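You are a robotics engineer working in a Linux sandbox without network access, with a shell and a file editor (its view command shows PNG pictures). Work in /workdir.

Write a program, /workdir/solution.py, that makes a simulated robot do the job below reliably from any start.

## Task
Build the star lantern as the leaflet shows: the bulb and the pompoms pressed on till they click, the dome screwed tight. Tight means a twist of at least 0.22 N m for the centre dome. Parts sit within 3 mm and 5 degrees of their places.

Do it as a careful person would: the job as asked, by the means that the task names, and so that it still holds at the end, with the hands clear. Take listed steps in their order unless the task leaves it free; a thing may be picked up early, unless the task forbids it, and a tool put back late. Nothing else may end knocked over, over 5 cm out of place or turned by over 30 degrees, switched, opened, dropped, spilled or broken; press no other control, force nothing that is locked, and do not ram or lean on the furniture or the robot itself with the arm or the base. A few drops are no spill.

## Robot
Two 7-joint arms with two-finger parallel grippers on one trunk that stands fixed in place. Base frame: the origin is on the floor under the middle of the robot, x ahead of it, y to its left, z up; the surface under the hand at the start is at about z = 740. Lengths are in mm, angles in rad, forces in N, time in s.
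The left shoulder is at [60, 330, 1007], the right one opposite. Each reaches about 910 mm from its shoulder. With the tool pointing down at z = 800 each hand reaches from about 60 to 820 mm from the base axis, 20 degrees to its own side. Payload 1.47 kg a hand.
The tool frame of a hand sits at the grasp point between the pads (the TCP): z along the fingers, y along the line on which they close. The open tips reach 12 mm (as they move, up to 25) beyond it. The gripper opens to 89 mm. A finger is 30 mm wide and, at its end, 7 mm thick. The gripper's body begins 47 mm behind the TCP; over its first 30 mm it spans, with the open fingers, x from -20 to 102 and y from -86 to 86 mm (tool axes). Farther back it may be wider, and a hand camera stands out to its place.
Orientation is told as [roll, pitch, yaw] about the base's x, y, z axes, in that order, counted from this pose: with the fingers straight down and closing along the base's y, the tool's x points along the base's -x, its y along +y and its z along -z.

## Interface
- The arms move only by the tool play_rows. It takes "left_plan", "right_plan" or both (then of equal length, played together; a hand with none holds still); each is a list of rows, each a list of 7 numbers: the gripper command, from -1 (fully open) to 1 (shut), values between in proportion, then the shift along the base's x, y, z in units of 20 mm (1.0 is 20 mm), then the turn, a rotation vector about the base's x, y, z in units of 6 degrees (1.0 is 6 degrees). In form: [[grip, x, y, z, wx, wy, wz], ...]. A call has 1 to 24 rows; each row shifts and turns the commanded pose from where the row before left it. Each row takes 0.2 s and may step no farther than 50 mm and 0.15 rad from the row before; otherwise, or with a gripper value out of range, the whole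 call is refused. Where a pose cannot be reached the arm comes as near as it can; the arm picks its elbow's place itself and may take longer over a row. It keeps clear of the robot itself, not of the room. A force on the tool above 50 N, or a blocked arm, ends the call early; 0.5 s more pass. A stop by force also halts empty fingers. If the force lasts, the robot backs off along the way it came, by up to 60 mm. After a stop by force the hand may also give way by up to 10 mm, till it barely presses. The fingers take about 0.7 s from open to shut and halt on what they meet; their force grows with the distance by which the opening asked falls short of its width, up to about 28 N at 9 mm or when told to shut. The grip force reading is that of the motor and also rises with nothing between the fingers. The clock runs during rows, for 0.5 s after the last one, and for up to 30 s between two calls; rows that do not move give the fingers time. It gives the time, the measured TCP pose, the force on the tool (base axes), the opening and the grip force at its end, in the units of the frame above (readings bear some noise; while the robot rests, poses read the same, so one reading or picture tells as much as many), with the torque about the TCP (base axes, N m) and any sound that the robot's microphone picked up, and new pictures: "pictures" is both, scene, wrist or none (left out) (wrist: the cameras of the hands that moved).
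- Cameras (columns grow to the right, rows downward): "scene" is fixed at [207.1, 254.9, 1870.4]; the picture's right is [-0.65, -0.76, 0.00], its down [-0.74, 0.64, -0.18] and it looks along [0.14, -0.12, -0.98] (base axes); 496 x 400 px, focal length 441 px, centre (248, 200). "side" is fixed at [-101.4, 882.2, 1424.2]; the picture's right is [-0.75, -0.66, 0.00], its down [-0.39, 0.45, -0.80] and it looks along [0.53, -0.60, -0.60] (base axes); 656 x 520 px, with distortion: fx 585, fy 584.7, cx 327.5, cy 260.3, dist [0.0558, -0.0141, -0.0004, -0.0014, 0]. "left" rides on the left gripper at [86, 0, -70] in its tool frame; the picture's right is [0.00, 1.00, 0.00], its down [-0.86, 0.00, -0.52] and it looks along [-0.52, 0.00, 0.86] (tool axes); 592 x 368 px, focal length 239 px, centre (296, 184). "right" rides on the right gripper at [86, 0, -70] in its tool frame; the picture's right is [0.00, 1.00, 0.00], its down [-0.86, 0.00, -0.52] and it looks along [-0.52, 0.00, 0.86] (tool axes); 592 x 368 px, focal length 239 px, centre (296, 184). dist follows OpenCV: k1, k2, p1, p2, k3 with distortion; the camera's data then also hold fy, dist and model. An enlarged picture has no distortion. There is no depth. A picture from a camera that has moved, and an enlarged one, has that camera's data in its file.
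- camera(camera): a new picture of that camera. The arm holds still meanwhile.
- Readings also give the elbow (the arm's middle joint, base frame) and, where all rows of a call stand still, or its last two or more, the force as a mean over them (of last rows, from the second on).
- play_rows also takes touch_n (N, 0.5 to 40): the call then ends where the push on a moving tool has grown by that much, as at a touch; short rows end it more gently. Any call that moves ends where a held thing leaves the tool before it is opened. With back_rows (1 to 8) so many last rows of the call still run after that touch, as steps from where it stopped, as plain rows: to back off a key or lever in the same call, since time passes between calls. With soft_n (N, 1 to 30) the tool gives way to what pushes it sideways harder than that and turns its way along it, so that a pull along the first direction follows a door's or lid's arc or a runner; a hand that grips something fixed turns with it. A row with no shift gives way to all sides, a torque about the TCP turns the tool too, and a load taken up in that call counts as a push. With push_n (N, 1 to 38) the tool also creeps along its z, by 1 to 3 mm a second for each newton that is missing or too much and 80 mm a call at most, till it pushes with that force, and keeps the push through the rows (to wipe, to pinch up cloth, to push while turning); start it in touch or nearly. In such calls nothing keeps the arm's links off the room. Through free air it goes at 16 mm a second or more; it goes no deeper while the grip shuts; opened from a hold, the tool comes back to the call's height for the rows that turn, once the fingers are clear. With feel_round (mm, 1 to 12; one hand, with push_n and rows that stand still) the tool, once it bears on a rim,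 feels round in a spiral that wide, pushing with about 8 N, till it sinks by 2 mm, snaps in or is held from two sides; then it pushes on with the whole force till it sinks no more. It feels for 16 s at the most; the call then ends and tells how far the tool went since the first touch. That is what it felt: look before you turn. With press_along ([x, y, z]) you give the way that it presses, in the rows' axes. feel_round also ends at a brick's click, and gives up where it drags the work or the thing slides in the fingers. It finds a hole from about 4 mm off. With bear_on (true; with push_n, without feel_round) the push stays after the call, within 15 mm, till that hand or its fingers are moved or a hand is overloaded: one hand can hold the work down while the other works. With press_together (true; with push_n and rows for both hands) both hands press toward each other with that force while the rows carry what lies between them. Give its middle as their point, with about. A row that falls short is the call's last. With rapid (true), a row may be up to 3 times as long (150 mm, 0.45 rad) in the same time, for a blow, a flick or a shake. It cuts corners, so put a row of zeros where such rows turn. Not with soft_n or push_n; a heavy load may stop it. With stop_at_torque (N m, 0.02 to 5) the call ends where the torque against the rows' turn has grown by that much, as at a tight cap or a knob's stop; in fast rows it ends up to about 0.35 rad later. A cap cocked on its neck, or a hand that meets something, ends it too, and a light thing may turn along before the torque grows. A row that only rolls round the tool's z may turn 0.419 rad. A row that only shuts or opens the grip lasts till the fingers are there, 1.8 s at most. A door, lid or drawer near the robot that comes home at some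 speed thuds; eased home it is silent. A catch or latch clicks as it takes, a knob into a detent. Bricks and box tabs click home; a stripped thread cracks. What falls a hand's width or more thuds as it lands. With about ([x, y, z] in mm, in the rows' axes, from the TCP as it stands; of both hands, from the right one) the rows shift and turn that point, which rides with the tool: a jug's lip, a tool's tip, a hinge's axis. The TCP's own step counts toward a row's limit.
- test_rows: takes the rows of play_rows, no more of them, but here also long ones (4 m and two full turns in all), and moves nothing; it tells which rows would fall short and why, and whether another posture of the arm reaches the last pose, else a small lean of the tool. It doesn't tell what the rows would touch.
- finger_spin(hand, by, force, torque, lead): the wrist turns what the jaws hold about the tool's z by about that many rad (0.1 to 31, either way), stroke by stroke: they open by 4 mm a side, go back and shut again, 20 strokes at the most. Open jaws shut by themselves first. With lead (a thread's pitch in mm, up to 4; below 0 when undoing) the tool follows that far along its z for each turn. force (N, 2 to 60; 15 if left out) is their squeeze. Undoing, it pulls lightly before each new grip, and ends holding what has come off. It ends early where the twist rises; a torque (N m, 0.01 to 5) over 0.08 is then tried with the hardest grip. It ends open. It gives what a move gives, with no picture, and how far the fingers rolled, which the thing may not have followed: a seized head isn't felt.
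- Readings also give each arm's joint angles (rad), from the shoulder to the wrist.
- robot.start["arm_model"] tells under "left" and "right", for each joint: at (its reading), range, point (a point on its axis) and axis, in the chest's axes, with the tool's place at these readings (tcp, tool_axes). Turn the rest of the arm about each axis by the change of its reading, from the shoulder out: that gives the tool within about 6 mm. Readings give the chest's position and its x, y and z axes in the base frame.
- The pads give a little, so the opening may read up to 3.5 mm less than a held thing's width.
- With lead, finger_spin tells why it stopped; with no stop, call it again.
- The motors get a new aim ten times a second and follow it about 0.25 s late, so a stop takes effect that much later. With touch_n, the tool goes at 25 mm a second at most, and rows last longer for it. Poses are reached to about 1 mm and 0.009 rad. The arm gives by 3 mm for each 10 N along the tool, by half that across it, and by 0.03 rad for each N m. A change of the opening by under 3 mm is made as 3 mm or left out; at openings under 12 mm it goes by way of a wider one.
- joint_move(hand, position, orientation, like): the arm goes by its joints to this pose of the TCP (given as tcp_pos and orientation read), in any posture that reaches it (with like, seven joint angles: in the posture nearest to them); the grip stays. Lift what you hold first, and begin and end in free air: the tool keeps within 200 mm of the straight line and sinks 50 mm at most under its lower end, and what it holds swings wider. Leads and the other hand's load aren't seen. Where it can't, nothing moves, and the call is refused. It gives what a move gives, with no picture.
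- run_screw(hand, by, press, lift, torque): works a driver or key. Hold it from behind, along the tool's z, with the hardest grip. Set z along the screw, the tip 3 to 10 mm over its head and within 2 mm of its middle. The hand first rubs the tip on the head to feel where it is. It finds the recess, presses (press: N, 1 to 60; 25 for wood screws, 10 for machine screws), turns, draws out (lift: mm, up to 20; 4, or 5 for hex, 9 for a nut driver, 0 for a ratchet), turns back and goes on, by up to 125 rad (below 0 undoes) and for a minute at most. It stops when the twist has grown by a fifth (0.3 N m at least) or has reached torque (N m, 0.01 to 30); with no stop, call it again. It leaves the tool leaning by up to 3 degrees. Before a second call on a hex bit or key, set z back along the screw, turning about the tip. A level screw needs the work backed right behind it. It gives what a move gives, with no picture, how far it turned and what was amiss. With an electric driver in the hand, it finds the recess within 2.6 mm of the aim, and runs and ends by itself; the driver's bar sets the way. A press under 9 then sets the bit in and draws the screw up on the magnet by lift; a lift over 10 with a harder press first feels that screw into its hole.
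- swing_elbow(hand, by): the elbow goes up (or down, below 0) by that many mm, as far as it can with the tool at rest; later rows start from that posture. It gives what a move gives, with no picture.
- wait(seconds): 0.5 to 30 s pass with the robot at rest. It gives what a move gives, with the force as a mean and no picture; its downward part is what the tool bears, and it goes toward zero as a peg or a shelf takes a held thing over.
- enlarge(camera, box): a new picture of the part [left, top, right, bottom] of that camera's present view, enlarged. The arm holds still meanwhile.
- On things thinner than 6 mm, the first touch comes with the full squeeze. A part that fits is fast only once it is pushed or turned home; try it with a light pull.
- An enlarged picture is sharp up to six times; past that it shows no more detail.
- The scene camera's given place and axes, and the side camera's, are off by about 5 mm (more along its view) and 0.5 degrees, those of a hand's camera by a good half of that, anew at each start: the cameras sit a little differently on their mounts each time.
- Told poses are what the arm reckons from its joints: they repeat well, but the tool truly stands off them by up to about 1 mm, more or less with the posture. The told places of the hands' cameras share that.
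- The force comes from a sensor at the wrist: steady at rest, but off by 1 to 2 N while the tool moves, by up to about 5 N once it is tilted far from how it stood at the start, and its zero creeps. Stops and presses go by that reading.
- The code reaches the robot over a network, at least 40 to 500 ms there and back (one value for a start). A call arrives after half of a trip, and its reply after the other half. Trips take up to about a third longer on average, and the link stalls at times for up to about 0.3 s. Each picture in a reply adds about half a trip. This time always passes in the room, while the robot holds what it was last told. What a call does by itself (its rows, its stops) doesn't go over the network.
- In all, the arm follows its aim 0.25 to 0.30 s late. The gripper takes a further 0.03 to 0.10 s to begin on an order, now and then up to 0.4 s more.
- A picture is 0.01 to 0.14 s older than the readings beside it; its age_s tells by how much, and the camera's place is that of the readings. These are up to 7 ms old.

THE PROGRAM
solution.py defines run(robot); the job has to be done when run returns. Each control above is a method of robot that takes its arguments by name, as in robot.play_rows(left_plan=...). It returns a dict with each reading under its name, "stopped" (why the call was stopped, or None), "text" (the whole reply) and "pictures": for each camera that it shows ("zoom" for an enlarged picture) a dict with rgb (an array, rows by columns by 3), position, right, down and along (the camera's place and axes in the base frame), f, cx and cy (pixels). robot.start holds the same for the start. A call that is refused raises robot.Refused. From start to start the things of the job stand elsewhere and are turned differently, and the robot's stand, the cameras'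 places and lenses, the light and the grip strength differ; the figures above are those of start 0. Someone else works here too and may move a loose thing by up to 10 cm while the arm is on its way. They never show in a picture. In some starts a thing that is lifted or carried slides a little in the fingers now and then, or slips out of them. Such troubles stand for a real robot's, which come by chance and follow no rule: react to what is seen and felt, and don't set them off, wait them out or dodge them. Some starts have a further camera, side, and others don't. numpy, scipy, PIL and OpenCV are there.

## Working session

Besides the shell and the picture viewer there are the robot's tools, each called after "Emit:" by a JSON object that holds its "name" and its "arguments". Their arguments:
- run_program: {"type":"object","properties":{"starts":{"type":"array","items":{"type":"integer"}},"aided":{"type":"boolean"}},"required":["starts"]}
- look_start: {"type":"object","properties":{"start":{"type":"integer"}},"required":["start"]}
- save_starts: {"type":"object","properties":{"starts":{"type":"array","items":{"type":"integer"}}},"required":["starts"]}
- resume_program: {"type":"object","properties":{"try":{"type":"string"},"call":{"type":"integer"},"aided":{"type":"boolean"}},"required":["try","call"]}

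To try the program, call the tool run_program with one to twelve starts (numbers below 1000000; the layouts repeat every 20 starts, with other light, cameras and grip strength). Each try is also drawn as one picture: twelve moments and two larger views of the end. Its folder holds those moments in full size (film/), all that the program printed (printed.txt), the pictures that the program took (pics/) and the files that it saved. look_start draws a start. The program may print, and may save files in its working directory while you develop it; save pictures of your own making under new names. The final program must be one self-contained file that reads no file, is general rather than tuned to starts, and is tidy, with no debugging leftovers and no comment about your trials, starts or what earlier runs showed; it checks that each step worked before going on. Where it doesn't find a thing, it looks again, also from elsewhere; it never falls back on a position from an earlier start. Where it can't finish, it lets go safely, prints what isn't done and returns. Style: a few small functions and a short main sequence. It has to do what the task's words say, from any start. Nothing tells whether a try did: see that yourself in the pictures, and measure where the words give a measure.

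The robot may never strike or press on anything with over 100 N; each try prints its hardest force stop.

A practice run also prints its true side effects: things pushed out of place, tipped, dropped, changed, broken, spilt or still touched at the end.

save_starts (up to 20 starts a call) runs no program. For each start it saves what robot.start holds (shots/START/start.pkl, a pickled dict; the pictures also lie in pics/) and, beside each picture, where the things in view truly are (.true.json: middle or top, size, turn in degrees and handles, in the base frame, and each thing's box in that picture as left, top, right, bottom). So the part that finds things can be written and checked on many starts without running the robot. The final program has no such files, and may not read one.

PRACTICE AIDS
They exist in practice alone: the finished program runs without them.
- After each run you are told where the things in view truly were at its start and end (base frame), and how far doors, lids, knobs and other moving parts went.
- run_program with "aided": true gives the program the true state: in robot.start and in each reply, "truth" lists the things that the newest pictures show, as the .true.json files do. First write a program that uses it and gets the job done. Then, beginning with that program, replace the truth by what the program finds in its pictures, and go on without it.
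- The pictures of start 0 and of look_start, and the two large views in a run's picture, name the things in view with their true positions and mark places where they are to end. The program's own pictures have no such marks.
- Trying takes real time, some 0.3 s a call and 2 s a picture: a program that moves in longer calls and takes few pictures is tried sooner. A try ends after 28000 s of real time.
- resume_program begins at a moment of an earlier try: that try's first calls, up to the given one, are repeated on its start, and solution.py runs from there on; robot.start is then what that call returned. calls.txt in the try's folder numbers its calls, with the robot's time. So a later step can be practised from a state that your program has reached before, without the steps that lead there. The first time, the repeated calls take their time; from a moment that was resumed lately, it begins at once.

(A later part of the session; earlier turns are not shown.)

```bash
cd /workdir && ls && cat build.sh && wc -l src/* solution.py && cat src/a_vision.py
```

```text
build.sh
dev
pics
runs
shots
solution.py
src
start0
tmp
#!/bin/bash
cd /workdir/src; cat a_vision.py b_job.py > ../dev/sol.py; cat ../dev/sol.py "$@" > ../solution.py; python3 -c "import sys; sys.path.insert(0,'..'); import solution"; wc -l ../dev/sol.py
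  423 src/a_vision.py
  427 src/b_job.py
   74 src/z_debug.py
  924 solution.py
 1848 total
"""Build the star lantern, guided by the hand cameras and by touch.

Poses are 4 x 4 matrices in the base frame, lengths are in mm, angles in rad. Every thing is
known by a model of its edges, which is fitted to the pictures.
"""
from contextlib import suppress
from dataclasses import dataclass
from itertools import product

import cv2
import numpy as np
from numpy import pi, radians
from numpy.linalg import inv, norm
from scipy.spatial import ConvexHull
from scipy.spatial.transform import Rotation

TABLE, TRAY = 740, 744      # heights of the table top and of the trays' floors
TRAVEL = 870                # height of the TCP at which an empty hand clears the lantern
RED, GOLD, GREEN, BLUE = (-40, 18), (20, 65), (95, 180), (195, 245)     # ranges of hue, in degrees


# ---------------------------------------------------------------- geometry

def pose(x=0, y=0, z=0, rx=0, ry=0, rz=0):
    """The pose with this shift and this rotation vector."""
    T = np.eye(4)
    T[:3, :3], T[:3, 3] = Rotation.from_rotvec([rx, ry, rz]).as_matrix(), (x, y, z)
    return T


def at(T, points):
    return np.asarray(points, float) @ T[:3, :3].T + T[:3, 3]


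def unit(v):
    return v / norm(v, axis=-1, keepdims=True).clip(1e-9)


def turn_of(T):
    return Rotation.from_matrix(T[:3, :3]).as_rotvec()


def raised(T, z):
    """The same pose at height z."""
    return pose(z=z - T[2, 3]) @ T


class Shape:
    """Samples along a thing's edges, and the convex solids of which it is made.

    A sample is a point, a step along the edge and the normals of the two faces that meet there.
    These normals are zero at a sharp edge, which shows from all sides.
    """

    def __init__(self, edges=(), solids=()):
        self.edges, self.solids = np.reshape(edges, (-1, 4, 3)), list(solids)
        self.points = self.edges[:, 0]

    def __add__(self, other):
        return Shape(np.vstack([self.edges, other.edges]), self.solids + other.solids)

    def moved(self, T):
        edges, back = self.edges @ T[:3, :3].T, inv(T)
        edges[:, 0] += T[:3, 3]
        return Shape(edges, [(planes @ back, at(T, corners)) for planes, corners in self.solids])

    def hides(self, points, eye):
        rays, hidden = unit(eye - points), np.zeros(len(points), bool)
        for planes, corners in self.solids:
            towards = unit(eye - corners.mean(0))
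            near = (rays @ towards > (unit(eye - corners) @ towards).min()) & ~hidden
            if near.any():
                slope = rays[near] @ planes[:, :3].T + 1e-12
                cut = -(points[near] @ planes[:, :3].T + planes[:, 3] + 0.3) / slope
                hidden[near] = np.where(slope < 0, cut, 0).max(1) < np.where(slope > 0, cut, 1e9).min(1)
        return hidden

    def outline(self, eye, every=1):
        """The samples that show as edges from eye."""
        facing = np.einsum('nij,nj->ni', self.edges[:, 2:], eye - self.points)
        edges = self.edges[facing.prod(1) <= 0][::every]
        return edges[~self.hides(edges[:, 0], eye)]

    def gap(self, points):
        """About how far the nearest of the points is from the solids."""
        return min((points @ p[:, :3].T + p[:, 3]).max(1).min(initial=99) for p, _ in self.solids)


def solid(*corners):
    corners = np.vstack(corners)
    return Shape(solids=[(np.unique(ConvexHull(corners).equations.round(4), axis=0), corners)])


def wire(starts, ends, normals=0):
    """Straight edges, sampled every 2 mm or so."""
    starts, ends = np.reshape(starts, (-1, 3)), np.reshape(ends, (-1, 3))
    counts = np.ceil(norm(ends - starts, axis=1) / 2).astype(int).clip(1)
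    edges = np.zeros((len(starts), 4, 3))
    edges[:, 0], edges[:, 1], edges[:, 2:] = starts, (ends - starts) / counts[:, None], normals
    edges = np.repeat(edges, counts, axis=0)
    edges[:, 0] += edges[:, 1] * np.concatenate([np.arange(n) + 0.5 for n in counts])[:, None]
    return Shape(edges)


def loop(ring):
    return wire(ring, np.roll(ring, -1, 0))


def trim(starts, ends, radius):
    """Thin round beads, each of which shows as two edges."""
    along = unit(ends - starts)
    across = unit(np.cross(along, (0, 0, 1)))
    sides = circle(1, np.arange(12) * pi / 6) @ np.stack([across, np.cross(along, across)], 1)
    faces = np.stack([sides + np.roll(sides, shift, 1) for shift in (1, -1)], 2).reshape(-1, 2, 3)
    return wire(starts[:, None] + radius * sides, ends[:, None] + radius * sides, faces)


def ring(outline, z):
    return np.c_[outline, np.full(len(outline), z)]


def circle(radius, angles=np.arange(24) * pi / 12):
    return radius * np.c_[np.cos(angles), np.sin(angles)]


def loft(*rings, smooth=0.8):
    """The convex body through rings that lie one above the other. Its foot shows as no edge."""
    here = np.array(rings, float)
    after = np.roll(here, -1, 1)
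    faces = unit(np.cross(after[1:] - here[:-1], here[1:] - after[:-1]))
    above = np.vstack([faces[1:], np.broadcast_to([0, 0, 1.0], faces[:1].shape)])
    normals = np.stack([np.r_[faces, faces], np.r_[above, np.roll(faces, 1, 1)]], 2).reshape(-1, 2, 3)
    normals[normals.prod(1).sum(1) < smooth] = 0
    return wire(np.r_[here[1:], here[:-1]], np.r_[after[1:], here[1:]], normals) + solid(*rings)


def lathe(*profile, x=0, y=0):
    return loft(*[ring(circle(r) + (x, y), z) for r, z in profile])


def capped(radius, bottom, shoulder, top):
    """A cylinder with a rounded top."""
    cap = circle(1, np.linspace(0, 1.56, 6)) * (radius, top - shoulder) + (0, shoulder)
    return lathe((radius, bottom), *cap) + rim(radius, bottom)


def rim(radius, z, x=0, y=0):
    return loop(ring(circle(radius) + (x, y), z))


def wedge(base, apex, half_width):
    return np.array([[base, half_width], [base, -half_width], [apex, 0]])


# ---------------------------------------------------------------- the kit and the hand

DOWN = np.diag([-1.0, 1, -1, 1])    # the tool with its fingers down, closing along y
FIFTHS = [pose(rz=k * 2 * pi / 5) for k in range(5)]
ANY_TURN = [pose(rz=k * pi / 12) for k in range(24)]


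def frame_shape():
    """The frame, with its hub at the origin and one arm along x."""
    centres = (132.1, 16.9), (117.2, 16.9), (117.2, -16.9), (132.1, -16.9)
    pad = np.vstack([circle(5, radians([0, 30, 60, 90]) + k * pi / 2) + c for k, c in enumerate(centres)])
    boss = wedge(43.7, 103.5, 24.2)
    arm = (loft(ring(pad, 0), ring(pad, 5), smooth=0.7)
           + wire([(41.5, 30.1, 5), (41.5, -30.1, 5)], [(112.5, 5, 5), (112.5, -5, 5)])
           + loft(ring(boss, 5), ring(boss, 10.4), ring(wedge(45.2, 99.5, 22), 13.6), smooth=0.95)
           + lathe((4.1, 5), (4.1, 21.2), x=125.1) + lathe((2.85, 21.2), (2.85, 29.4), x=125.1)
           + lathe((2.8, 5), (2.8, 18.4), x=124.3, y=14.2) + lathe((2.8, 5), (2.8, 18.4), x=124.3, y=-14.2))
    hub = lathe((27.1, 5), (27.1, 32)) + lathe((18.2, 32), (18.2, 55.4)) + rim(5.1, 56)
    return sum((arm.moved(T) for T in FIFTHS), hub)


def point_shape():
    """A star point, with the middle of its base at the origin and its apex along x."""
    foot, top, peak = ring(wedge(0, 69.3, 28), 0), ring(wedge(0, 69.3, 28), 16.9), np.array([[3.7, 0, 26.7]] * 3)
    shape = solid(foot, top, peak) + loop(foot) + wire(foot, top)
    shape += trim(np.r_[top, top], np.r_[np.roll(top, 1, 0), peak], 0.6)
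    for facet in np.array([top[0], top[2], peak[0]]), np.array([top[1], top[2], peak[0]]):
        inlay = (facet + facet.mean(0)) / 2 + (0, 0, 0.3)
        shape += trim(inlay, np.roll(inlay, 1, 0), 0.4)
    return shape


def arc_shape():
    """A ring arc, with the middle between its holes at the origin and its bulge along x."""
    angles = np.linspace(-0.473, 0.473, 8)
    sides = np.array([ring(circle(r, angles) - (109.1, 0), z) for r in (116.5, 133.8) for z in (0, 16)])
    pieces = [solid(*sides[:, k:k + 2]) for k in range(7)]
    eyes = [lathe((8.4, 0), (8.4, 16), y=y) + rim(3, 16, y=y) for y in (61.5, -61.5)]
    return sum(pieces + eyes, wire(sides[:, :-1], sides[:, 1:]) + trim(sides[1, 1:-1], sides[3, 1:-1], 0.6))


def tip(width):
    """How far the fingertips reach beyond the TCP at this opening."""
    return np.sqrt(55 ** 2 - (width / 2 - 8.9) ** 2) - 30


def box(x, y, z):
    return np.array(list(product(x, y, z)), float)


def fingers(width):
    """Both fingers in the tool frame, with the edges that stand out in the hand's own camera."""
    edges = wire([(14.6, 2.6, -1.3), (16.3, 6.8, -5), (-11, -0.05, -2.1), (-14, -0.05, -6)],
                 [(14.6, 6.2, -1.3), (16.3, 6.8, -12), (11, -0.05, -2.1), (-14, -0.05, -34)])
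    finger = (edges + solid(box((-16, 16), (0, 7), (-40, 0))) + solid(box((-12, 12), (7, 14), (-40, -9)))
              + solid(box((-16, 16), (0, 24), (-36,)), box((-18, 18), (-8, 50), (-66,))))
    finger = finger.moved(pose(y=width / 2, z=tip(width)))
    return finger + finger.moved(np.diag([1.0, -1, 1, 1]))


FRAME = frame_shape()
HOLDER = lathe((11, 0), (11, 8.5)) + rim(11, 0)     # in which the bulb stands on its tray
PALM = solid(box((-20, 102), (-45, 45), (-47, -77)), box((-45, 110), (-45, 45), (-150,)))


@dataclass(eq=False)
class Kind:
    name: str
    shape: Shape
    hues: tuple             # range of a strong colour on it, in degrees; None for a pale thing
    seats: list             # its places on the frame
    grip: tuple             # x and z of the TCP on the part; the fingers close along its x
    width: float            # opening that the fingers read when they hold it
    opening: float          # opening with which they come down over it
    round: bool = True
    sink: float = 0         # how far above its seat it stands when it is first felt

    def __post_init__(self):
        self.middle = (self.shape.points.min(0) + self.shape.points.max(0)) / 2
        self.radius = norm((self.shape.points - self.middle)[:, :2], axis=1).max()
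        self.turns = ANY_TURN if self.round else ANY_TURN[:1]
        self.holds = [inv(pose(self.grip[0], 0, self.grip[1], rz=side) @ DOWN) for side in (pi / 2, -pi / 2)]


@dataclass(eq=False)
class Part:
    kind: Kind
    pose: np.ndarray
    agreement: float = 0    # share of its edges that showed where it was found

    @property
    def middle(self):
        return at(self.pose, self.kind.middle)

    @property
    def shape(self):
        return self.kind.shape.moved(self.pose)


BULB = Kind('bulb', capped(7.85, 8.6, 23.7, 31.8) + rim(7.85, 18.7) + lathe((3.8, 0), (3.8, 8.6)) + rim(3.8, 0),
            None, [pose(z=47)], (0, 37), 16, 45, sink=1.5)
POINT = Kind('star point', point_shape(), RED, [T @ pose(x=41.2, z=5) for T in FIFTHS],
             (34.5, 27.5), 68.8, 84, round=False, sink=10.5)
HALO = Kind('halo disc', lathe((48.2, 0), (48.2, 4.6)) + lathe((24.4, 4.6), (24.4, 14.2)) + rim(48.2, 0)
            + rim(45.65, 4.6) + rim(36.9, 4.6) + rim(33.1, 4.6) + rim(24.4, 4.6) + rim(18.5, 14.2),
            GOLD, [pose(z=31.7)], (0, 29.3), 48.8, 72)
DOME = Kind('dome', capped(23.7, 0, 35.7, 46.8) + rim(23.7, 35.7), GOLD, [pose(z=45.8)], (0, 37), 47.7, 70, sink=6)
ARC = Kind('ring arc', arc_shape(), GREEN, [T @ pose(rz=pi / 5) @ pose(x=108.5, z=5) for T in FIFTHS],
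           (15.8, 28.1), 17.9, 40, round=False)
POMPOM = Kind('pompom', capped(12.6, 0, 11.8, 24.2), GOLD, [T @ pose(x=125.1, z=21.2) for T in FIFTHS],
              (0, 27.7), 24.8, 45, sink=1.2)
STEPS = BULB, POINT, HALO, DOME, ARC, POMPOM


# ---------------------------------------------------------------- seeing

class View:
    """A picture, taken from the pose camera. screen is whatever is known to block the view."""

    def __init__(self, picture, camera, screen):
        self.camera, self.screen, self.f = camera, screen, picture['f']
        self.centre = np.array([picture['cx'], picture['cy']]) - 0.5
        self.rgb = np.ascontiguousarray(picture['rgb'])
        self.size = np.array(self.rgb.shape[1::-1])
        self.colours = cv2.split(cv2.cvtColor(cv2.blur(self.rgb, (3, 3)) / np.float32(255), cv2.COLOR_RGB2HSV))
        self.image = cv2.GaussianBlur(np.sqrt(self.rgb + np.float32(8)), (0, 0), 0.8)
        dy, dx = np.gradient(self.image, axis=(0, 1))
        slopes = np.dstack([norm(c * dx + s * dy, axis=2) for c, s in circle(1, np.arange(8) * pi / 8)])
        slopes = (slopes - 1.5 * np.roll(slopes, 4, 2)).clip(0)
        self.edginess = np.float32(slopes / (slopes + 0.3))     # by direction of the edge

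    def pixels(self, points):
        """Where points, given in the camera's frame, show."""
        return points[..., :2] / points[..., 2:].clip(1) * self.f + self.centre

    def inside(self, pixels):
        return ((pixels > 3) & (pixels < self.size - 4)).all(-1)

    def ground(self, pixels, z):
        """The points at height z that show at these pixels."""
        rays = np.c_[(pixels - self.centre) / self.f, np.ones(len(pixels))] @ self.camera[:3, :3].T
        return self.camera[:3, 3] + rays * (z - self.camera[2, 3]) / rays[:, 2:]

    def outline(self, shape, T, every=1):
        """The visible samples of shape at pose T: points in the camera's frame, normals, lengths."""
        edges = shape.outline(at(inv(T), self.camera[:3, 3]), every)
        edges = edges[~self.screen.hides(at(T, edges[:, 0]), self.camera[:3, 3])]
        seen = inv(self.camera) @ T
        points = at(seen, edges[:, 0])
        steps = self.pixels(at(seen, edges[:, 0] + edges[:, 1])) - self.pixels(points)
        return points, unit(steps)[:, ::-1] * (1, -1), norm(steps, axis=1) * points[:, 2] / self.f

    def search(self, shape, T, span, step):
        """The pose within span (shifts and turns in T's axes) that lays most edges on the picture's."""
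        radius = norm(shape.points, axis=1).mean()
        grids = [np.linspace(-s, s, 2 * int(np.ceil(s * lever / step)) + 1)
                 for s, lever in zip(span, [1, 1, 1, radius, radius, radius])]
        shifts = np.array(list(product(*grids[:3]))) @ T[:3, :3].T
        slack = 2 * int(step / 2 * self.f / at(inv(self.camera) @ T, shape.points.mean(0))[2]) + 1
        edginess = cv2.blur(cv2.dilate(self.edginess, np.ones((slack, slack))), (slack, slack))
        edginess[[0, -1]] = edginess[:, [0, -1]] = 0.1
        best = 0, T
        for turn in product(*grids[3:]):
            turned = T @ pose(0, 0, 0, *turn)
            points, normals, lengths = self.outline(shape, turned, max(1, int(step)))
            pixels = self.pixels(np.float32(shifts @ self.camera[:3, :3])[:, None] + np.float32(points))
            u, v = (pixels + 0.5).astype(int).clip(0, self.size - 1).transpose(2, 0, 1)
            ways = np.rint(np.arctan2(normals[:, 1], normals[:, 0]) * 8 / pi).astype(int) % 8
            scores = edginess[v, u, ways] @ lengths / (lengths.sum() + 10)
            if scores.max() > best[0]:
                best = scores.max(), pose(*shifts[scores.argmax()]) @ turned
        return best[1]

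    def nearest_edges(self, pixels, normals, reach):
        """The offset along each normal to an edge within reach (in pixels), and how clear that is."""
        offsets = np.arange(-np.ceil(2 * reach), np.ceil(2 * reach) + 1) / 2
        lines = pixels[:, None] + offsets[:, None] * normals[:, None]
        colours = sum(cv2.remap(self.image, np.float32(lines + side * normals[:, None, ::-1] * (1, -1)), None,
                                cv2.INTER_LINEAR, borderMode=cv2.BORDER_REPLICATE) for side in (-1.5, 0, 1.5))
        slopes = norm(np.gradient(colours / 3, 0.5, axis=1), axis=2)
        before, here, after, offsets = slopes[:, :-2], slopes[:, 1:-1], slopes[:, 2:], offsets[1:-1]
        peaks = (here >= before) & (here > after) & (here > 0.12)
        best = np.arange(len(here)), (peaks * here / (here + 0.4) * np.exp(-(offsets / reach) ** 2)).argmax(1)
        exact = offsets + (after - before) / (2 * here - before - after).clip(1e-6) / 4
        return (exact * peaks)[best], (peaks * here ** 2 / (here ** 2 + 0.08))[best]

    def refine(self, shape, T, spread, reach=2.0):
        """Pull the edges onto the picture's. Gives the pose and the share of edges that agree."""
        move, firmness = np.zeros(6), np.diag(1 / np.maximum(spread, 1e-5) ** 2)
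        for reach in np.geomspace(reach, 0.6, 4):
            now = T @ pose(*move)
            points, normals, lengths = self.outline(shape, now)
            shown = self.inside(self.pixels(points))
            points, normals, lengths = points[shown], normals[shown], lengths[shown]
            if lengths.sum() < 20:
                return T, 0
            pixel = np.median(points[:, 2]) / self.f
            reach = max(reach, 2.5 * pixel)
            offsets, clear = self.nearest_edges(self.pixels(points), normals, reach / pixel)
            back = inv(now) @ self.camera
            pull = np.c_[normals, -(normals * points[:, :2]).sum(1) / points[:, 2]] @ back[:3, :3].T
            pull = np.c_[pull, np.cross(at(back, points), pull)]
            wanted, change = offsets * points[:, 2] / self.f, np.zeros(6)
            for _ in range(5):
                weights = lengths * clear / (1 + ((wanted - pull @ change) / reach * 2.5) ** 2)
                change = np.linalg.solve(pull.T * weights @ pull + firmness,
                                         pull.T * weights @ wanted - firmness @ move)
            move += change
        agree = clear * np.exp(-((wanted - pull @ change) / max(0.6, pixel)) ** 2)
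        return T @ pose(*move), agree @ lengths / lengths.sum()

    def fit(self, shape, T, span, step=1.5):
        """Search, then refine the same shifts and turns."""
        return self.refine(shape, self.search(shape, T, span, step), span, max(step, 1))

    def cover(self, shape):
        """The pixels that the shape's solids cover."""
        mask = np.zeros(self.rgb.shape[:2], np.uint8)
        for _, corners in shape.solids:
            pixels = self.pixels(at(inv(self.camera), corners))
            cv2.fillConvexPoly(mask, cv2.convexHull(np.int32(pixels.round())), 1)
        return cv2.dilate(mask, np.ones((5, 5))) > 0

    def coloured(self, hues, saturation):
        hue, strength, value = self.colours
        return ((hue - hues[0]) % 360 < hues[1] - hues[0]) & (strength > saturation) & (value > 0.12)

    def patches(self, kind):
        """Sets of pixels with the colour of this kind of part, the largest first."""
        _, strength, value = self.colours
        table = np.median(strength[self.coloured(GREEN, 0.1)]) if kind is ARC else 0.15
        mask = self.coloured(kind.hues, table + 0.17) if kind.hues else (strength < 0.2) & (value > 0.3)
        _, labels = cv2.connectedComponents(cv2.morphologyEx(np.uint8(mask), cv2.MORPH_CLOSE, np.ones((3, 3))))
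        sizes = np.bincount(labels.ravel())[1:]
        return (labels == 1 + label for label in np.argsort(-sizes)[:(sizes > 25).sum()])

    def floor(self, shape):
        """The height of what the shape stands on, by the colour around it: a tray, the table or neither."""
        inner = np.uint8(self.cover(shape))
        around = cv2.dilate(inner, np.ones((15, 15))) > (inner | self.cover(self.screen))
        blue, green = (self.coloured(hues, 0.12)[around].sum() for hues in (BLUE, GREEN))
        return None if blue + green < 0.5 * around.sum() else TRAY if blue > 0.5 * green else TABLE

    def locate(self, kind, T, span, turn):
        """Fit a part that stands on a tray or on the table, near pose T."""
        centred, free = pose(*kind.middle[:2]), np.array([1, 1, 0, 0, 0, not kind.round])
        shape = (kind.shape + HOLDER if kind is BULB else kind.shape).moved(inv(centred))
        T = self.search(shape, T @ centred, free * (span, span, 0, 0, 0, turn), 3)
        floor = self.floor(shape.moved(T))
        T, agreement = self.fit(shape, raised(T, floor or TRAY), free * (5, 5, 0, 0, 0, 0.1))
        return Part(kind, T @ inv(centred), agreement * (1 if floor else 0.7))


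def find_parts(view):
    """The loose parts in a view."""
    taken, fits, parts = view.cover(view.screen), [], []
    for kind in STEPS:
        for patch in view.patches(kind):
            patch = view.ground(np.argwhere(patch & ~taken)[:, ::-1], TRAY + kind.middle[2])[:, :2]
            centre, radius = cv2.minEnclosingCircle(np.float32(patch)) if len(patch) > 25 else ((0, 0), 0)
            if 0.35 < radius / kind.radius < 1.8:
                start = pose(*centre - kind.middle[:2], TRAY)
                fits.append(view.locate(kind, start, 8 + abs(radius - kind.radius), pi))
    for part in sorted(fits, key=lambda part: -part.agreement):
        cover = view.cover(part.shape)
        if part.agreement > (0.6 if part.kind.round else 0.5) and (cover & taken).sum() < 0.4 * cover.sum():
            parts.append(part)
            taken |= cover
    return parts
```

```bash
cd /workdir && cat src/b_job.py
```

```text
# ---------------------------------------------------------------- moving

CENTRE, FOCAL = np.array([296, 184]), 239       # of a hand camera, in pixels


class Setback(Exception):
    """A step that didn't work."""


class Arm:
    def __init__(self, robot, side):
        self.robot, self.side = robot, side
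        self.shoulder = np.array([60, 330 if side == 'left' else -330, 1007])
        self.mount, self.opening, self.held, self.heard = None, 89, None, ''
        self.read(robot.start)

    def read(self, reply):
        self.tool = pose(*reply[self.side + '_tcp_pos'])
        self.tool[:3, :3] = Rotation.from_euler('xyz', reply[self.side + '_orientation']).as_matrix() @ DOWN[:3, :3]
        self.width, self.joints = reply[self.side + '_width'], reply[self.side + '_joint angles']
        self.heard += reply['text'].partition('heard:')[2]

    def bearing(self, T):
        return np.arctan2(*(T[:2, 3] - self.shoulder[:2])[::-1])

    def wrist(self, T):
        """How far the wrist stands from its clockwise end at this pose, out of one turn."""
        return (np.arctan2(-T[0, 1], T[1, 1]) - self.bearing(T)) % (2 * pi)

    def swing(self, T):
        """The turn about the vertical that takes the tool to T without passing the wrist's end."""
        return self.wrist(T) + self.bearing(T) - self.wrist(self.tool) - self.bearing(self.tool)

    def reaches(self, T):
        x, y, z = at(T, (0, 0, -247)) - self.shoulder
        return np.hypot(np.hypot(x, y) - 76, z) < 628 and abs(self.wrist(T) - pi) < radians(160)

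    def play(self, steps, **options):
        """Play rows of shifts and turns. Tells why they were stopped, if they were."""
        rows = [[1 - self.opening / 44.5, *map(float, step)] for step in steps / np.repeat([20, radians(6)], 3)]
        for first in range(0, len(rows), 24):
            reply = self.robot.play_rows(**{self.side + '_plan': rows[first:first + 24]}, **options)
            self.read(reply)
            if self.held and abs(self.width - self.held.width) > 4:
                kind, self.held = self.held, None
                raise Setback(f'the {kind.name} is not in the fingers')
            if reply['stopped']:
                return reply['stopped']
        return ''

    def go(self, T, step=45, turn_step=0.14, **options):
        """Move the tool straight to T. Tells why it was stopped, if it was."""
        shift, swing = (T - self.tool)[:3, 3], self.swing(T)
        lean = turn_of(T @ inv(self.tool) @ pose(rz=-swing))
        count = 1 + int(max(norm(shift) / step, (abs(swing) + norm(lean)) / turn_step))
        way = [pose(0, 0, 0, *lean * t) @ pose(rz=swing * t) for t in np.linspace(0, 1, count + 1)]
        return self.play([[*shift / count, *turn_of(b @ inv(a))] for a, b in zip(way, way[1:])], **options)

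    def travel(self, T, step=45):
        """Move through free air."""
        if self.go(T, step) or norm((T - self.tool)[:3, 3]) > 10:
            raise Setback(f'the {self.side} arm did not get through')

    def inward(self):
        """The horizontal direction toward the shoulder. A push from below bends the arm the other way."""
        return unit((self.shoulder - self.tool[:3, 3]) * (1, 1, 0))

    def park(self):
        """Go to the side of the table, with the elbow in its usual place."""
        side = np.sign(self.shoulder[1])
        self.rise()
        self.travel(pose(330, side * 520, 1020, rz=self.bearing(pose(330, side * 520)) + pi) @ DOWN)
        if abs(self.joints[0]) > 1.5:
            self.read(self.robot.joint_move(
                hand=self.side, position=self.tool[:3, 3].tolist(), like=[0, -0.4, 0, 2.2, 0, 1, 0],
                orientation=Rotation.from_matrix((self.tool @ DOWN)[:3, :3]).as_euler('xyz').tolist()))

    def rise(self, z=TRAVEL):
        if self.tool[2, 3] < z - 1:
            self.go(raised(self.tool, z), 15)

    def grip(self, opening, held=None):
        """Set the fingers' opening; held is the kind of part that they should then hold."""
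        self.held = held
        if opening != self.opening:
            self.opening = opening
            self.play(np.zeros((1, 6)))

    def let_go(self):
        """Lower what the hand holds till it rests on something, and come away."""
        if self.held:
            with suppress(Setback):
                self.go(raised(self.tool, TABLE + tip(self.width)), 3, touch_n=4)
        if self.width > 5:
            self.grip(max(self.opening, min(89, self.width + 8)))
        self.rise()

    def picture(self, middle, half):
        """An enlarged picture around a pixel; half is its share of the whole view."""
        half = min(half, 1) * CENTRE
        middle = np.clip(middle, half, 2 * CENTRE - half)
        return self.robot.enlarge(camera=self.side, box=np.r_[middle - half, middle + half].tolist())['pictures']['zoom']

    def look(self, target, radius, screen=Shape()):
        """A view of what lies within radius of a point; screen and the fingers are in the way."""
        camera = self.tool @ self.mount
        x, y, z = at(inv(camera), target)
        picture = self.picture(CENTRE + np.array([x, y]) * FOCAL / z, radius * FOCAL / z / CENTRE[1])
        return View(picture, camera, screen + fingers(self.width).moved(self.tool))

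    def calibrate(self):
        """Find where the camera sits on the hand, from a picture of the fingers."""
        self.grip(55)
        picture, told = self.picture(CENTRE + (0, 75), 0.42), np.eye(4)
        told[:3] = np.transpose([picture[key] for key in ('right', 'down', 'along', 'position')])
        told[:3, :3] = Rotation.from_matrix(told[:3, :3]).as_matrix()
        view, edges = View(picture, told, Shape()), Shape(fingers(self.width).edges)
        seen = view.search(edges, self.tool, (12, 9, 12, 0, 0, 0), 1)
        seen, agreement = view.refine(edges, seen, (3, 3, 3, 0.002, 0.002, 0.002), 1.5)
        if agreement < 0.7:
            raise Setback(f'the {self.side} camera does not show its fingers clearly')
        self.mount = inv(seen) @ told


# ---------------------------------------------------------------- building

class Job:
    def __init__(self, robot):
        self.arms = Arm(robot, 'left'), Arm(robot, 'right')
        self.frame = pose(490, 200, TABLE)      # pose of the frame; until it is found, the middle of the search
        self.fitted = []        # parts on it, with poses in its own frame
        self.loose = []         # parts that were seen lying about
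        self.spots = []         # where parts lay before they were taken

    def lantern(self):
        return sum((part.shape for part in self.fitted), FRAME)

    def free_seats(self, kind):
        return [seat for seat in kind.seats if not any(part.pose is seat for part in self.fitted)]

    def spare(self, kind):
        """As many loose parts of this kind as are still needed, the surest first."""
        parts = sorted((part for part in self.loose if part.kind is kind), key=lambda part: -part.agreement)
        return parts[:len(self.free_seats(kind))]

    def obstacles(self, but=None):
        return np.vstack([at(self.frame, self.lantern().points)] + [p.shape.points for p in self.loose if p is not but])

    def top_near(self, start, end, margin):
        """Height of the tallest thing within margin of the way from start to end."""
        points, way = self.obstacles(), (end - start)[:2]
        across = points[:, :2] - start[:2]
        across -= np.outer((across @ way / (way @ way + 1e-9)).clip(0, 1), way)
        return points[norm(across, axis=1) < margin, 2].max(initial=TRAY + 6)

    def make_room(self, arm):
        """Take the other arm out of the way, and get this one ready to travel."""
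        for each in self.arms:
            if abs(each.joints[0]) > 1.9 or each is not arm and norm(abs(each.tool[:2, 3]) - (330, 520)) > 10:
                each.park()
        arm.rise()

    def overview(self, x, y, heading, radius):
        """A view of the table around a place, from about this side."""
        arm = self.arms[int(y < 0)]
        self.make_room(arm)
        turns = np.sign(y) * (heading + np.arange(25) / 4)
        arm.travel(next(filter(arm.reaches, (pose(x, y, 1100, rz=turn) @ pose(x=-130) @ DOWN for turn in turns))))
        if arm.mount is None:
            arm.calibrate()
        arm.grip(89)
        return arm.look((x - 20, y, TABLE), radius)

    def find_frame(self, view, span):
        """Look for the frame within span of where it was. Tells whether it was found."""
        lantern, frame = self.lantern(), self.frame
        if span > 10:
            frame = view.search(lantern, frame, (span, span, 0, 0, 0, pi / 5), 7)
        frame, agreement = view.fit(lantern, frame, (7, 7, 0, 0, 0, 0.08 if span > 10 else 0.04), 2)
        if agreement > 0.42:
            self.frame = frame
        return agreement > 0.42

    def track_frame(self, arm, target, screen=Shape()):
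        """Measure the frame's pose anew, looking at a point on it. Gives that view."""
        for radius, span in (90, 0), (300, 120):
            view = arm.look(at(self.frame, target), radius, screen)
            if self.find_frame(view, span):
                exact, _ = view.refine(self.lantern(), self.frame, (2, 2, 1.5, 0.008, 0.008, 0.01), 1.2)
                level = pose(rz=turn_of(exact @ inv(self.frame))[2]) @ self.frame
                self.frame = pose(*(at(exact, target) - at(level, target))[:2]) @ level
                return view
        raise Setback('the frame is not where it was')

    def survey(self, kind):
        """Look for the frame and the loose parts, from more sides if one of this kind is missing."""
        for heading, radius in (0, 210), (1.6, 260), (4.7, 260), (3.1, 300):
            for y in 200, -130, 530:
                view = self.overview(490, y, heading, radius)
                if y == 200 and not self.find_frame(view, 200):
                    break
                view.screen += self.lantern().moved(self.frame)
                found = find_parts(view)
                self.loose = found + [old for old in self.loose if all(norm(old.middle - p.middle) > 20 for p in found)]
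            else:
                if len(self.spare(kind)) == len(self.free_seats(kind)):
                    return
        raise Setback(f'the frame or a {kind.name} was not found')

    def tool_poses(self, arm, kind, place, hold):
        """The poses within the arm's reach that have a part, held so, at a place."""
        return [T for T in (place @ turn @ inv(hold) for turn in kind.turns) if arm.reaches(T)]

    def overhang(self, T):
        """How far the hand stands out behind the frame, where the leaflet is."""
        return max(0, at(T, PALM.solids[0][1])[:, 0].max() - self.frame[0, 3] - 150)

    def best_pose(self, arm, kind, place, hold, but=None):
        """Of those poses the one with most room around the hand and the least turning."""
        hand, points = fingers(kind.opening) + PALM, self.obstacles(but)
        points = points[norm(points - place[:3, 3], axis=1) < 170][::3]
        poses = self.tool_poses(arm, kind, place, hold)
        if not poses:
            raise Setback(f'the {kind.name} is out of reach')
        return min(poses, key=lambda T: abs(arm.swing(T)) + self.overhang(T) / 10
                   - min(hand.gap(at(inv(T), points)), 6))

    def plan(self, kind):
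        """Choose arm, part, hold and goal: a seat, or else a spot from which the other arm can go on."""
        seats = [Part(kind, seat) for seat in self.free_seats(kind)]
        spots = [Part(kind, raised(pose(*spot.middle - at(spot.pose, kind.middle)) @ spot.pose, spot.pose[2, 3]))
                 for spot in self.spots if spot.kind.radius >= kind.radius]
        options = []
        for arm, part, hold in product(self.arms, self.spare(kind), kind.holds):
            if not self.tool_poses(arm, kind, part.pose, hold):
                continue
            other = self.arms[arm is self.arms[0]]
            remote = norm(part.middle - other.shoulder)
            for seat in seats:
                for T in self.tool_poses(arm, kind, self.frame @ seat.pose, hold):
                    options.append((5 * self.overhang(T) - remote - norm(T[:3, 3] - other.shoulder), arm, part, hold, seat))
            for spot in spots:
                places = spot.pose, self.frame @ seats[0].pose
                if (self.tool_poses(arm, kind, spot.pose, hold) and self.top_near(spot.middle, spot.middle, 30) < TRAY + 7
                        and any(all(self.tool_poses(other, kind, place, h) for place in places) for h in kind.holds)):
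                    options.append((1000 - remote + norm(spot.middle - other.shoulder), arm, part, hold, spot))
        if not options:
            raise Setback(f'no {kind.name} can be brought to its place')
        return min(options, key=lambda option: option[0])[1:]

    def pick(self, arm, part, hold):
        """Take a loose part. Gives it as it was last seen, and how it is held."""
        kind = part.kind
        self.make_room(arm)
        arm.opening = kind.opening
        arm.travel(raised(self.best_pose(arm, kind, part.pose, hold, part), TRAVEL))
        self.loose.remove(part)
        part = arm.look(part.middle, kind.radius + 35).locate(kind, raised(part.pose, TRAY), 15, 0.2)
        if part.agreement < 0.5:
            raise Setback(f'the {kind.name} is not where it was')
        grasp = self.best_pose(arm, kind, part.pose, hold)
        arm.travel(raised(grasp, min(TRAVEL - 3, self.top_near(part.middle, part.middle, 70) + 80)))
        if arm.go(grasp, 5, touch_n=6):
            raise Setback(f'the fingers met something on their way to the {kind.name}')
        arm.grip(0, kind)
        self.spots.append(part)
        return part, pose(z=(arm.tool - grasp)[2, 3]) @ hold

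    def carry(self, arm, hold, place):
        """Bring the held part to just above a place."""
        kind = arm.held
        T = self.best_pose(arm, kind, place, hold)
        start, end = at(arm.tool @ hold, kind.middle), at(place, kind.middle)
        hang = (T - place)[2, 3] + 10
        high = hang + self.top_near(start, end, max(kind.radius, 40) + 20)
        arm.rise(high)
        arm.travel(raised(T, high), 30)
        low = hang + self.top_near(end, end, kind.radius + 5)
        if low < high - 5 and arm.go(raised(T, low), 5, touch_n=6):
            raise Setback(f'the {kind.name} met something on its way down')

    def lower(self, arm, hold, place, stop_above, feel=False):
        """Lower the held part toward a place till it touches. Gives its height over that place."""
        T = min(self.tool_poses(arm, arm.held, place, hold) or [arm.tool], key=lambda T: abs(arm.swing(T)))
        arm.go(raised(T, arm.tool[2, 3] - 2))
        if arm.go(pose(z=stop_above) @ T, 2, touch_n=4) and feel and (arm.tool - T)[2, 3] > arm.held.sink + 2:
            arm.play(np.zeros((3, 6)), push_n=8, feel_round=3)
        return (arm.tool - T)[2, 3]

    def set_down(self, arm, hold, spot):
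        self.carry(arm, hold, spot.pose)
        self.lower(arm, see_hold(arm, hold), spot.pose, -8)
        arm.grip(spot.kind.opening)
        self.loose.append(Part(spot.kind, spot.pose, 1))

    def seat(self, arm, hold, part):
        """Bring the held part onto its seat, which it should meet at a known height. Tells whether it did."""
        kind, seen = part.kind, hold
        for _ in range(3):
            self.carry(arm, seen, self.frame @ part.pose)
            seen, aimed = see_hold(arm, hold), self.frame
            self.track_frame(arm, part.middle, kind.shape.moved(arm.tool @ seen))
            if norm((self.frame - aimed)[:3, 3]) < 12:
                arm.heard = ''
                drop = kind is POINT
                height = self.lower(arm, seen, self.frame @ part.pose, kind.sink - (1 if drop else 5), not drop)
                if abs(height - kind.sink) < 3:
                    return True
        return False

    def check(self, arm, part):
        """Look whether a part that was let go sits in its place."""
        view = self.track_frame(arm, part.middle, part.shape.moved(self.frame))
        view.screen = fingers(arm.width).moved(arm.tool) + self.lantern().moved(self.frame)
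        place = self.frame @ part.pose
        seen, agreement = view.refine(part.kind.shape, place, (1, 1, 0.5, 0.01, 0.01, 0 if part.kind.round else 0.02))
        if agreement < 0.45 or norm(at(seen, part.kind.middle) - at(place, part.kind.middle)) > 3.5:
            raise Setback(f'the {part.kind.name} does not sit in its place')
        self.fitted.append(part)

    def move_one(self, kind):
        """Fit one part of this kind, or hand it on to the other arm."""
        arm, part, hold, goal = self.plan(kind)
        part, hold = self.pick(arm, part, hold)
        if not any(goal.pose is seat for seat in kind.seats):
            return self.set_down(arm, hold, goal)
        if not self.seat(arm, hold, goal):
            self.set_down(arm, hold, part)
            raise Setback(f'the {kind.name} did not go onto its seat')
        if kind in (BULB, POMPOM):
            press_home(arm, kind)
        if kind is DOME:
            screw_tight(arm, self.frame[:3, 3])
        arm.grip(kind.width + 7 if kind is POINT else kind.opening)
        arm.rise()
        self.check(arm, goal)

    def build(self):
        """Do the leaflet's steps in their order; after a setback, look around and try again."""
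        lost = True
        for kind in STEPS:
            setbacks = 0
            while self.free_seats(kind):
                try:
                    if lost or len(self.spare(kind)) < len(self.free_seats(kind)):
                        self.survey(kind)
                    lost = False
                    self.move_one(kind)
                except Setback as setback:
                    print(setback)
                    setbacks, lost = setbacks + 1, True
                    for arm in self.arms:
                        arm.let_go()
                    if setbacks == 3 + len(kind.seats) // 2:
                        return


def see_hold(arm, hold):
    """How the held part sits in the fingers now: it may have slid along them, sunk or tipped."""
    kind = arm.held
    view = arm.look(at(arm.tool @ hold, kind.middle), kind.radius + 20)
    pivot = pose(y=at(hold, (-109.1, 0, 0))[1] if kind is ARC else 0, z=15)
    shape, start = kind.shape.moved(inv(pivot) @ hold), arm.tool @ pivot
    slide = np.array([3, 0.3, 0, 0, 0, 0.3] if kind is ARC else [18, 0.3, 0, 0, 0, 0 if kind.round else 0.03])
    level, agreement = view.fit(shape, start, slide + (0, 0, 1, 0, 0, 0), 1)
    rough = view.search(shape, start, slide + (0, 0, 10, 0, 0.3, 0), 1.5 + kind.radius / 50)
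    free, better = view.fit(shape, rough, np.minimum(slide, (2, 1, 0, 0, 0, 0.03)) + (0, 0, 2, 0, 0.1, 0), 1)
    return pivot @ inv(start) @ (free if better > agreement + 0.08 else level) @ inv(pivot) @ hold


def press_home(arm, kind):
    """Press the held part on till it clicks; with the fingertips if the grip alone won't do."""
    def press(T, forces):
        for force in forces:
            if 'snap' not in arm.heard:
                arm.go(pose(*8 * arm.inward() - (0, 0, 23)) @ T, 1.1, touch_n=force)

    grasp = arm.tool
    press(grasp, (14, 24))
    if 'snap' not in arm.heard:
        top = pose(z=2 * kind.middle[2] - kind.grip[1] + tip(0)) @ grasp
        arm.grip(kind.opening)
        arm.go(pose(z=8) @ top, 10)
        arm.grip(0)
        press(top, (28, 35, 40))
        arm.go(pose(z=8) @ top, 10)
    if 'snap' not in arm.heard:
        raise Setback(f'the {kind.name} did not click')


def screw_tight(arm, hub):
    """Screw the held dome down in strokes, then tighten it, pressing the frame onto the table."""
    def twist(angle, step, **options):
        return arm.play(np.tile([0, 0, 0, 0, 0, -step], (int(angle / step), 1)), **options)

    def grip_anew(middle):
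        height, heading = arm.tool[2, 3], arm.bearing(arm.tool) + radians(330)
        arm.grip(DOME.width + 18)
        arm.play(np.zeros((3, 6)))
        arm.go(pose(*middle[:2], height, rz=heading) @ DOWN)
        arm.grip(0, DOME)

    for stroke in range(6):
        grip_anew(arm.tool[:3, 3] if stroke else hub)
        if twist(arm.wrist(arm.tool) - radians(60), 0.14, push_n=6, stop_at_torque=0.07):
            break
    for push in 15, 22, 30:
        arm.play(np.tile([*arm.inward() * push / 40, 0, 0, 0], (6, 1)), push_n=push)
        if 'torque' in twist(0.2, 0.009, push_n=push, stop_at_torque=0.32):
            return
    raise Setback('the dome did not come tight')


def run(robot):
    job = Job(robot)
    try:
        job.build()
        for arm in job.arms:
            arm.park()
    except (Setback, robot.Refused) as trouble:
        print(trouble)
        for arm in job.arms:
            arm.let_go()
    missing = [f'{len(job.free_seats(kind))} x {kind.name}' for kind in STEPS if job.free_seats(kind)]
    print('Not fitted: ' + ', '.join(missing) if missing else 'The lantern is built.')
```

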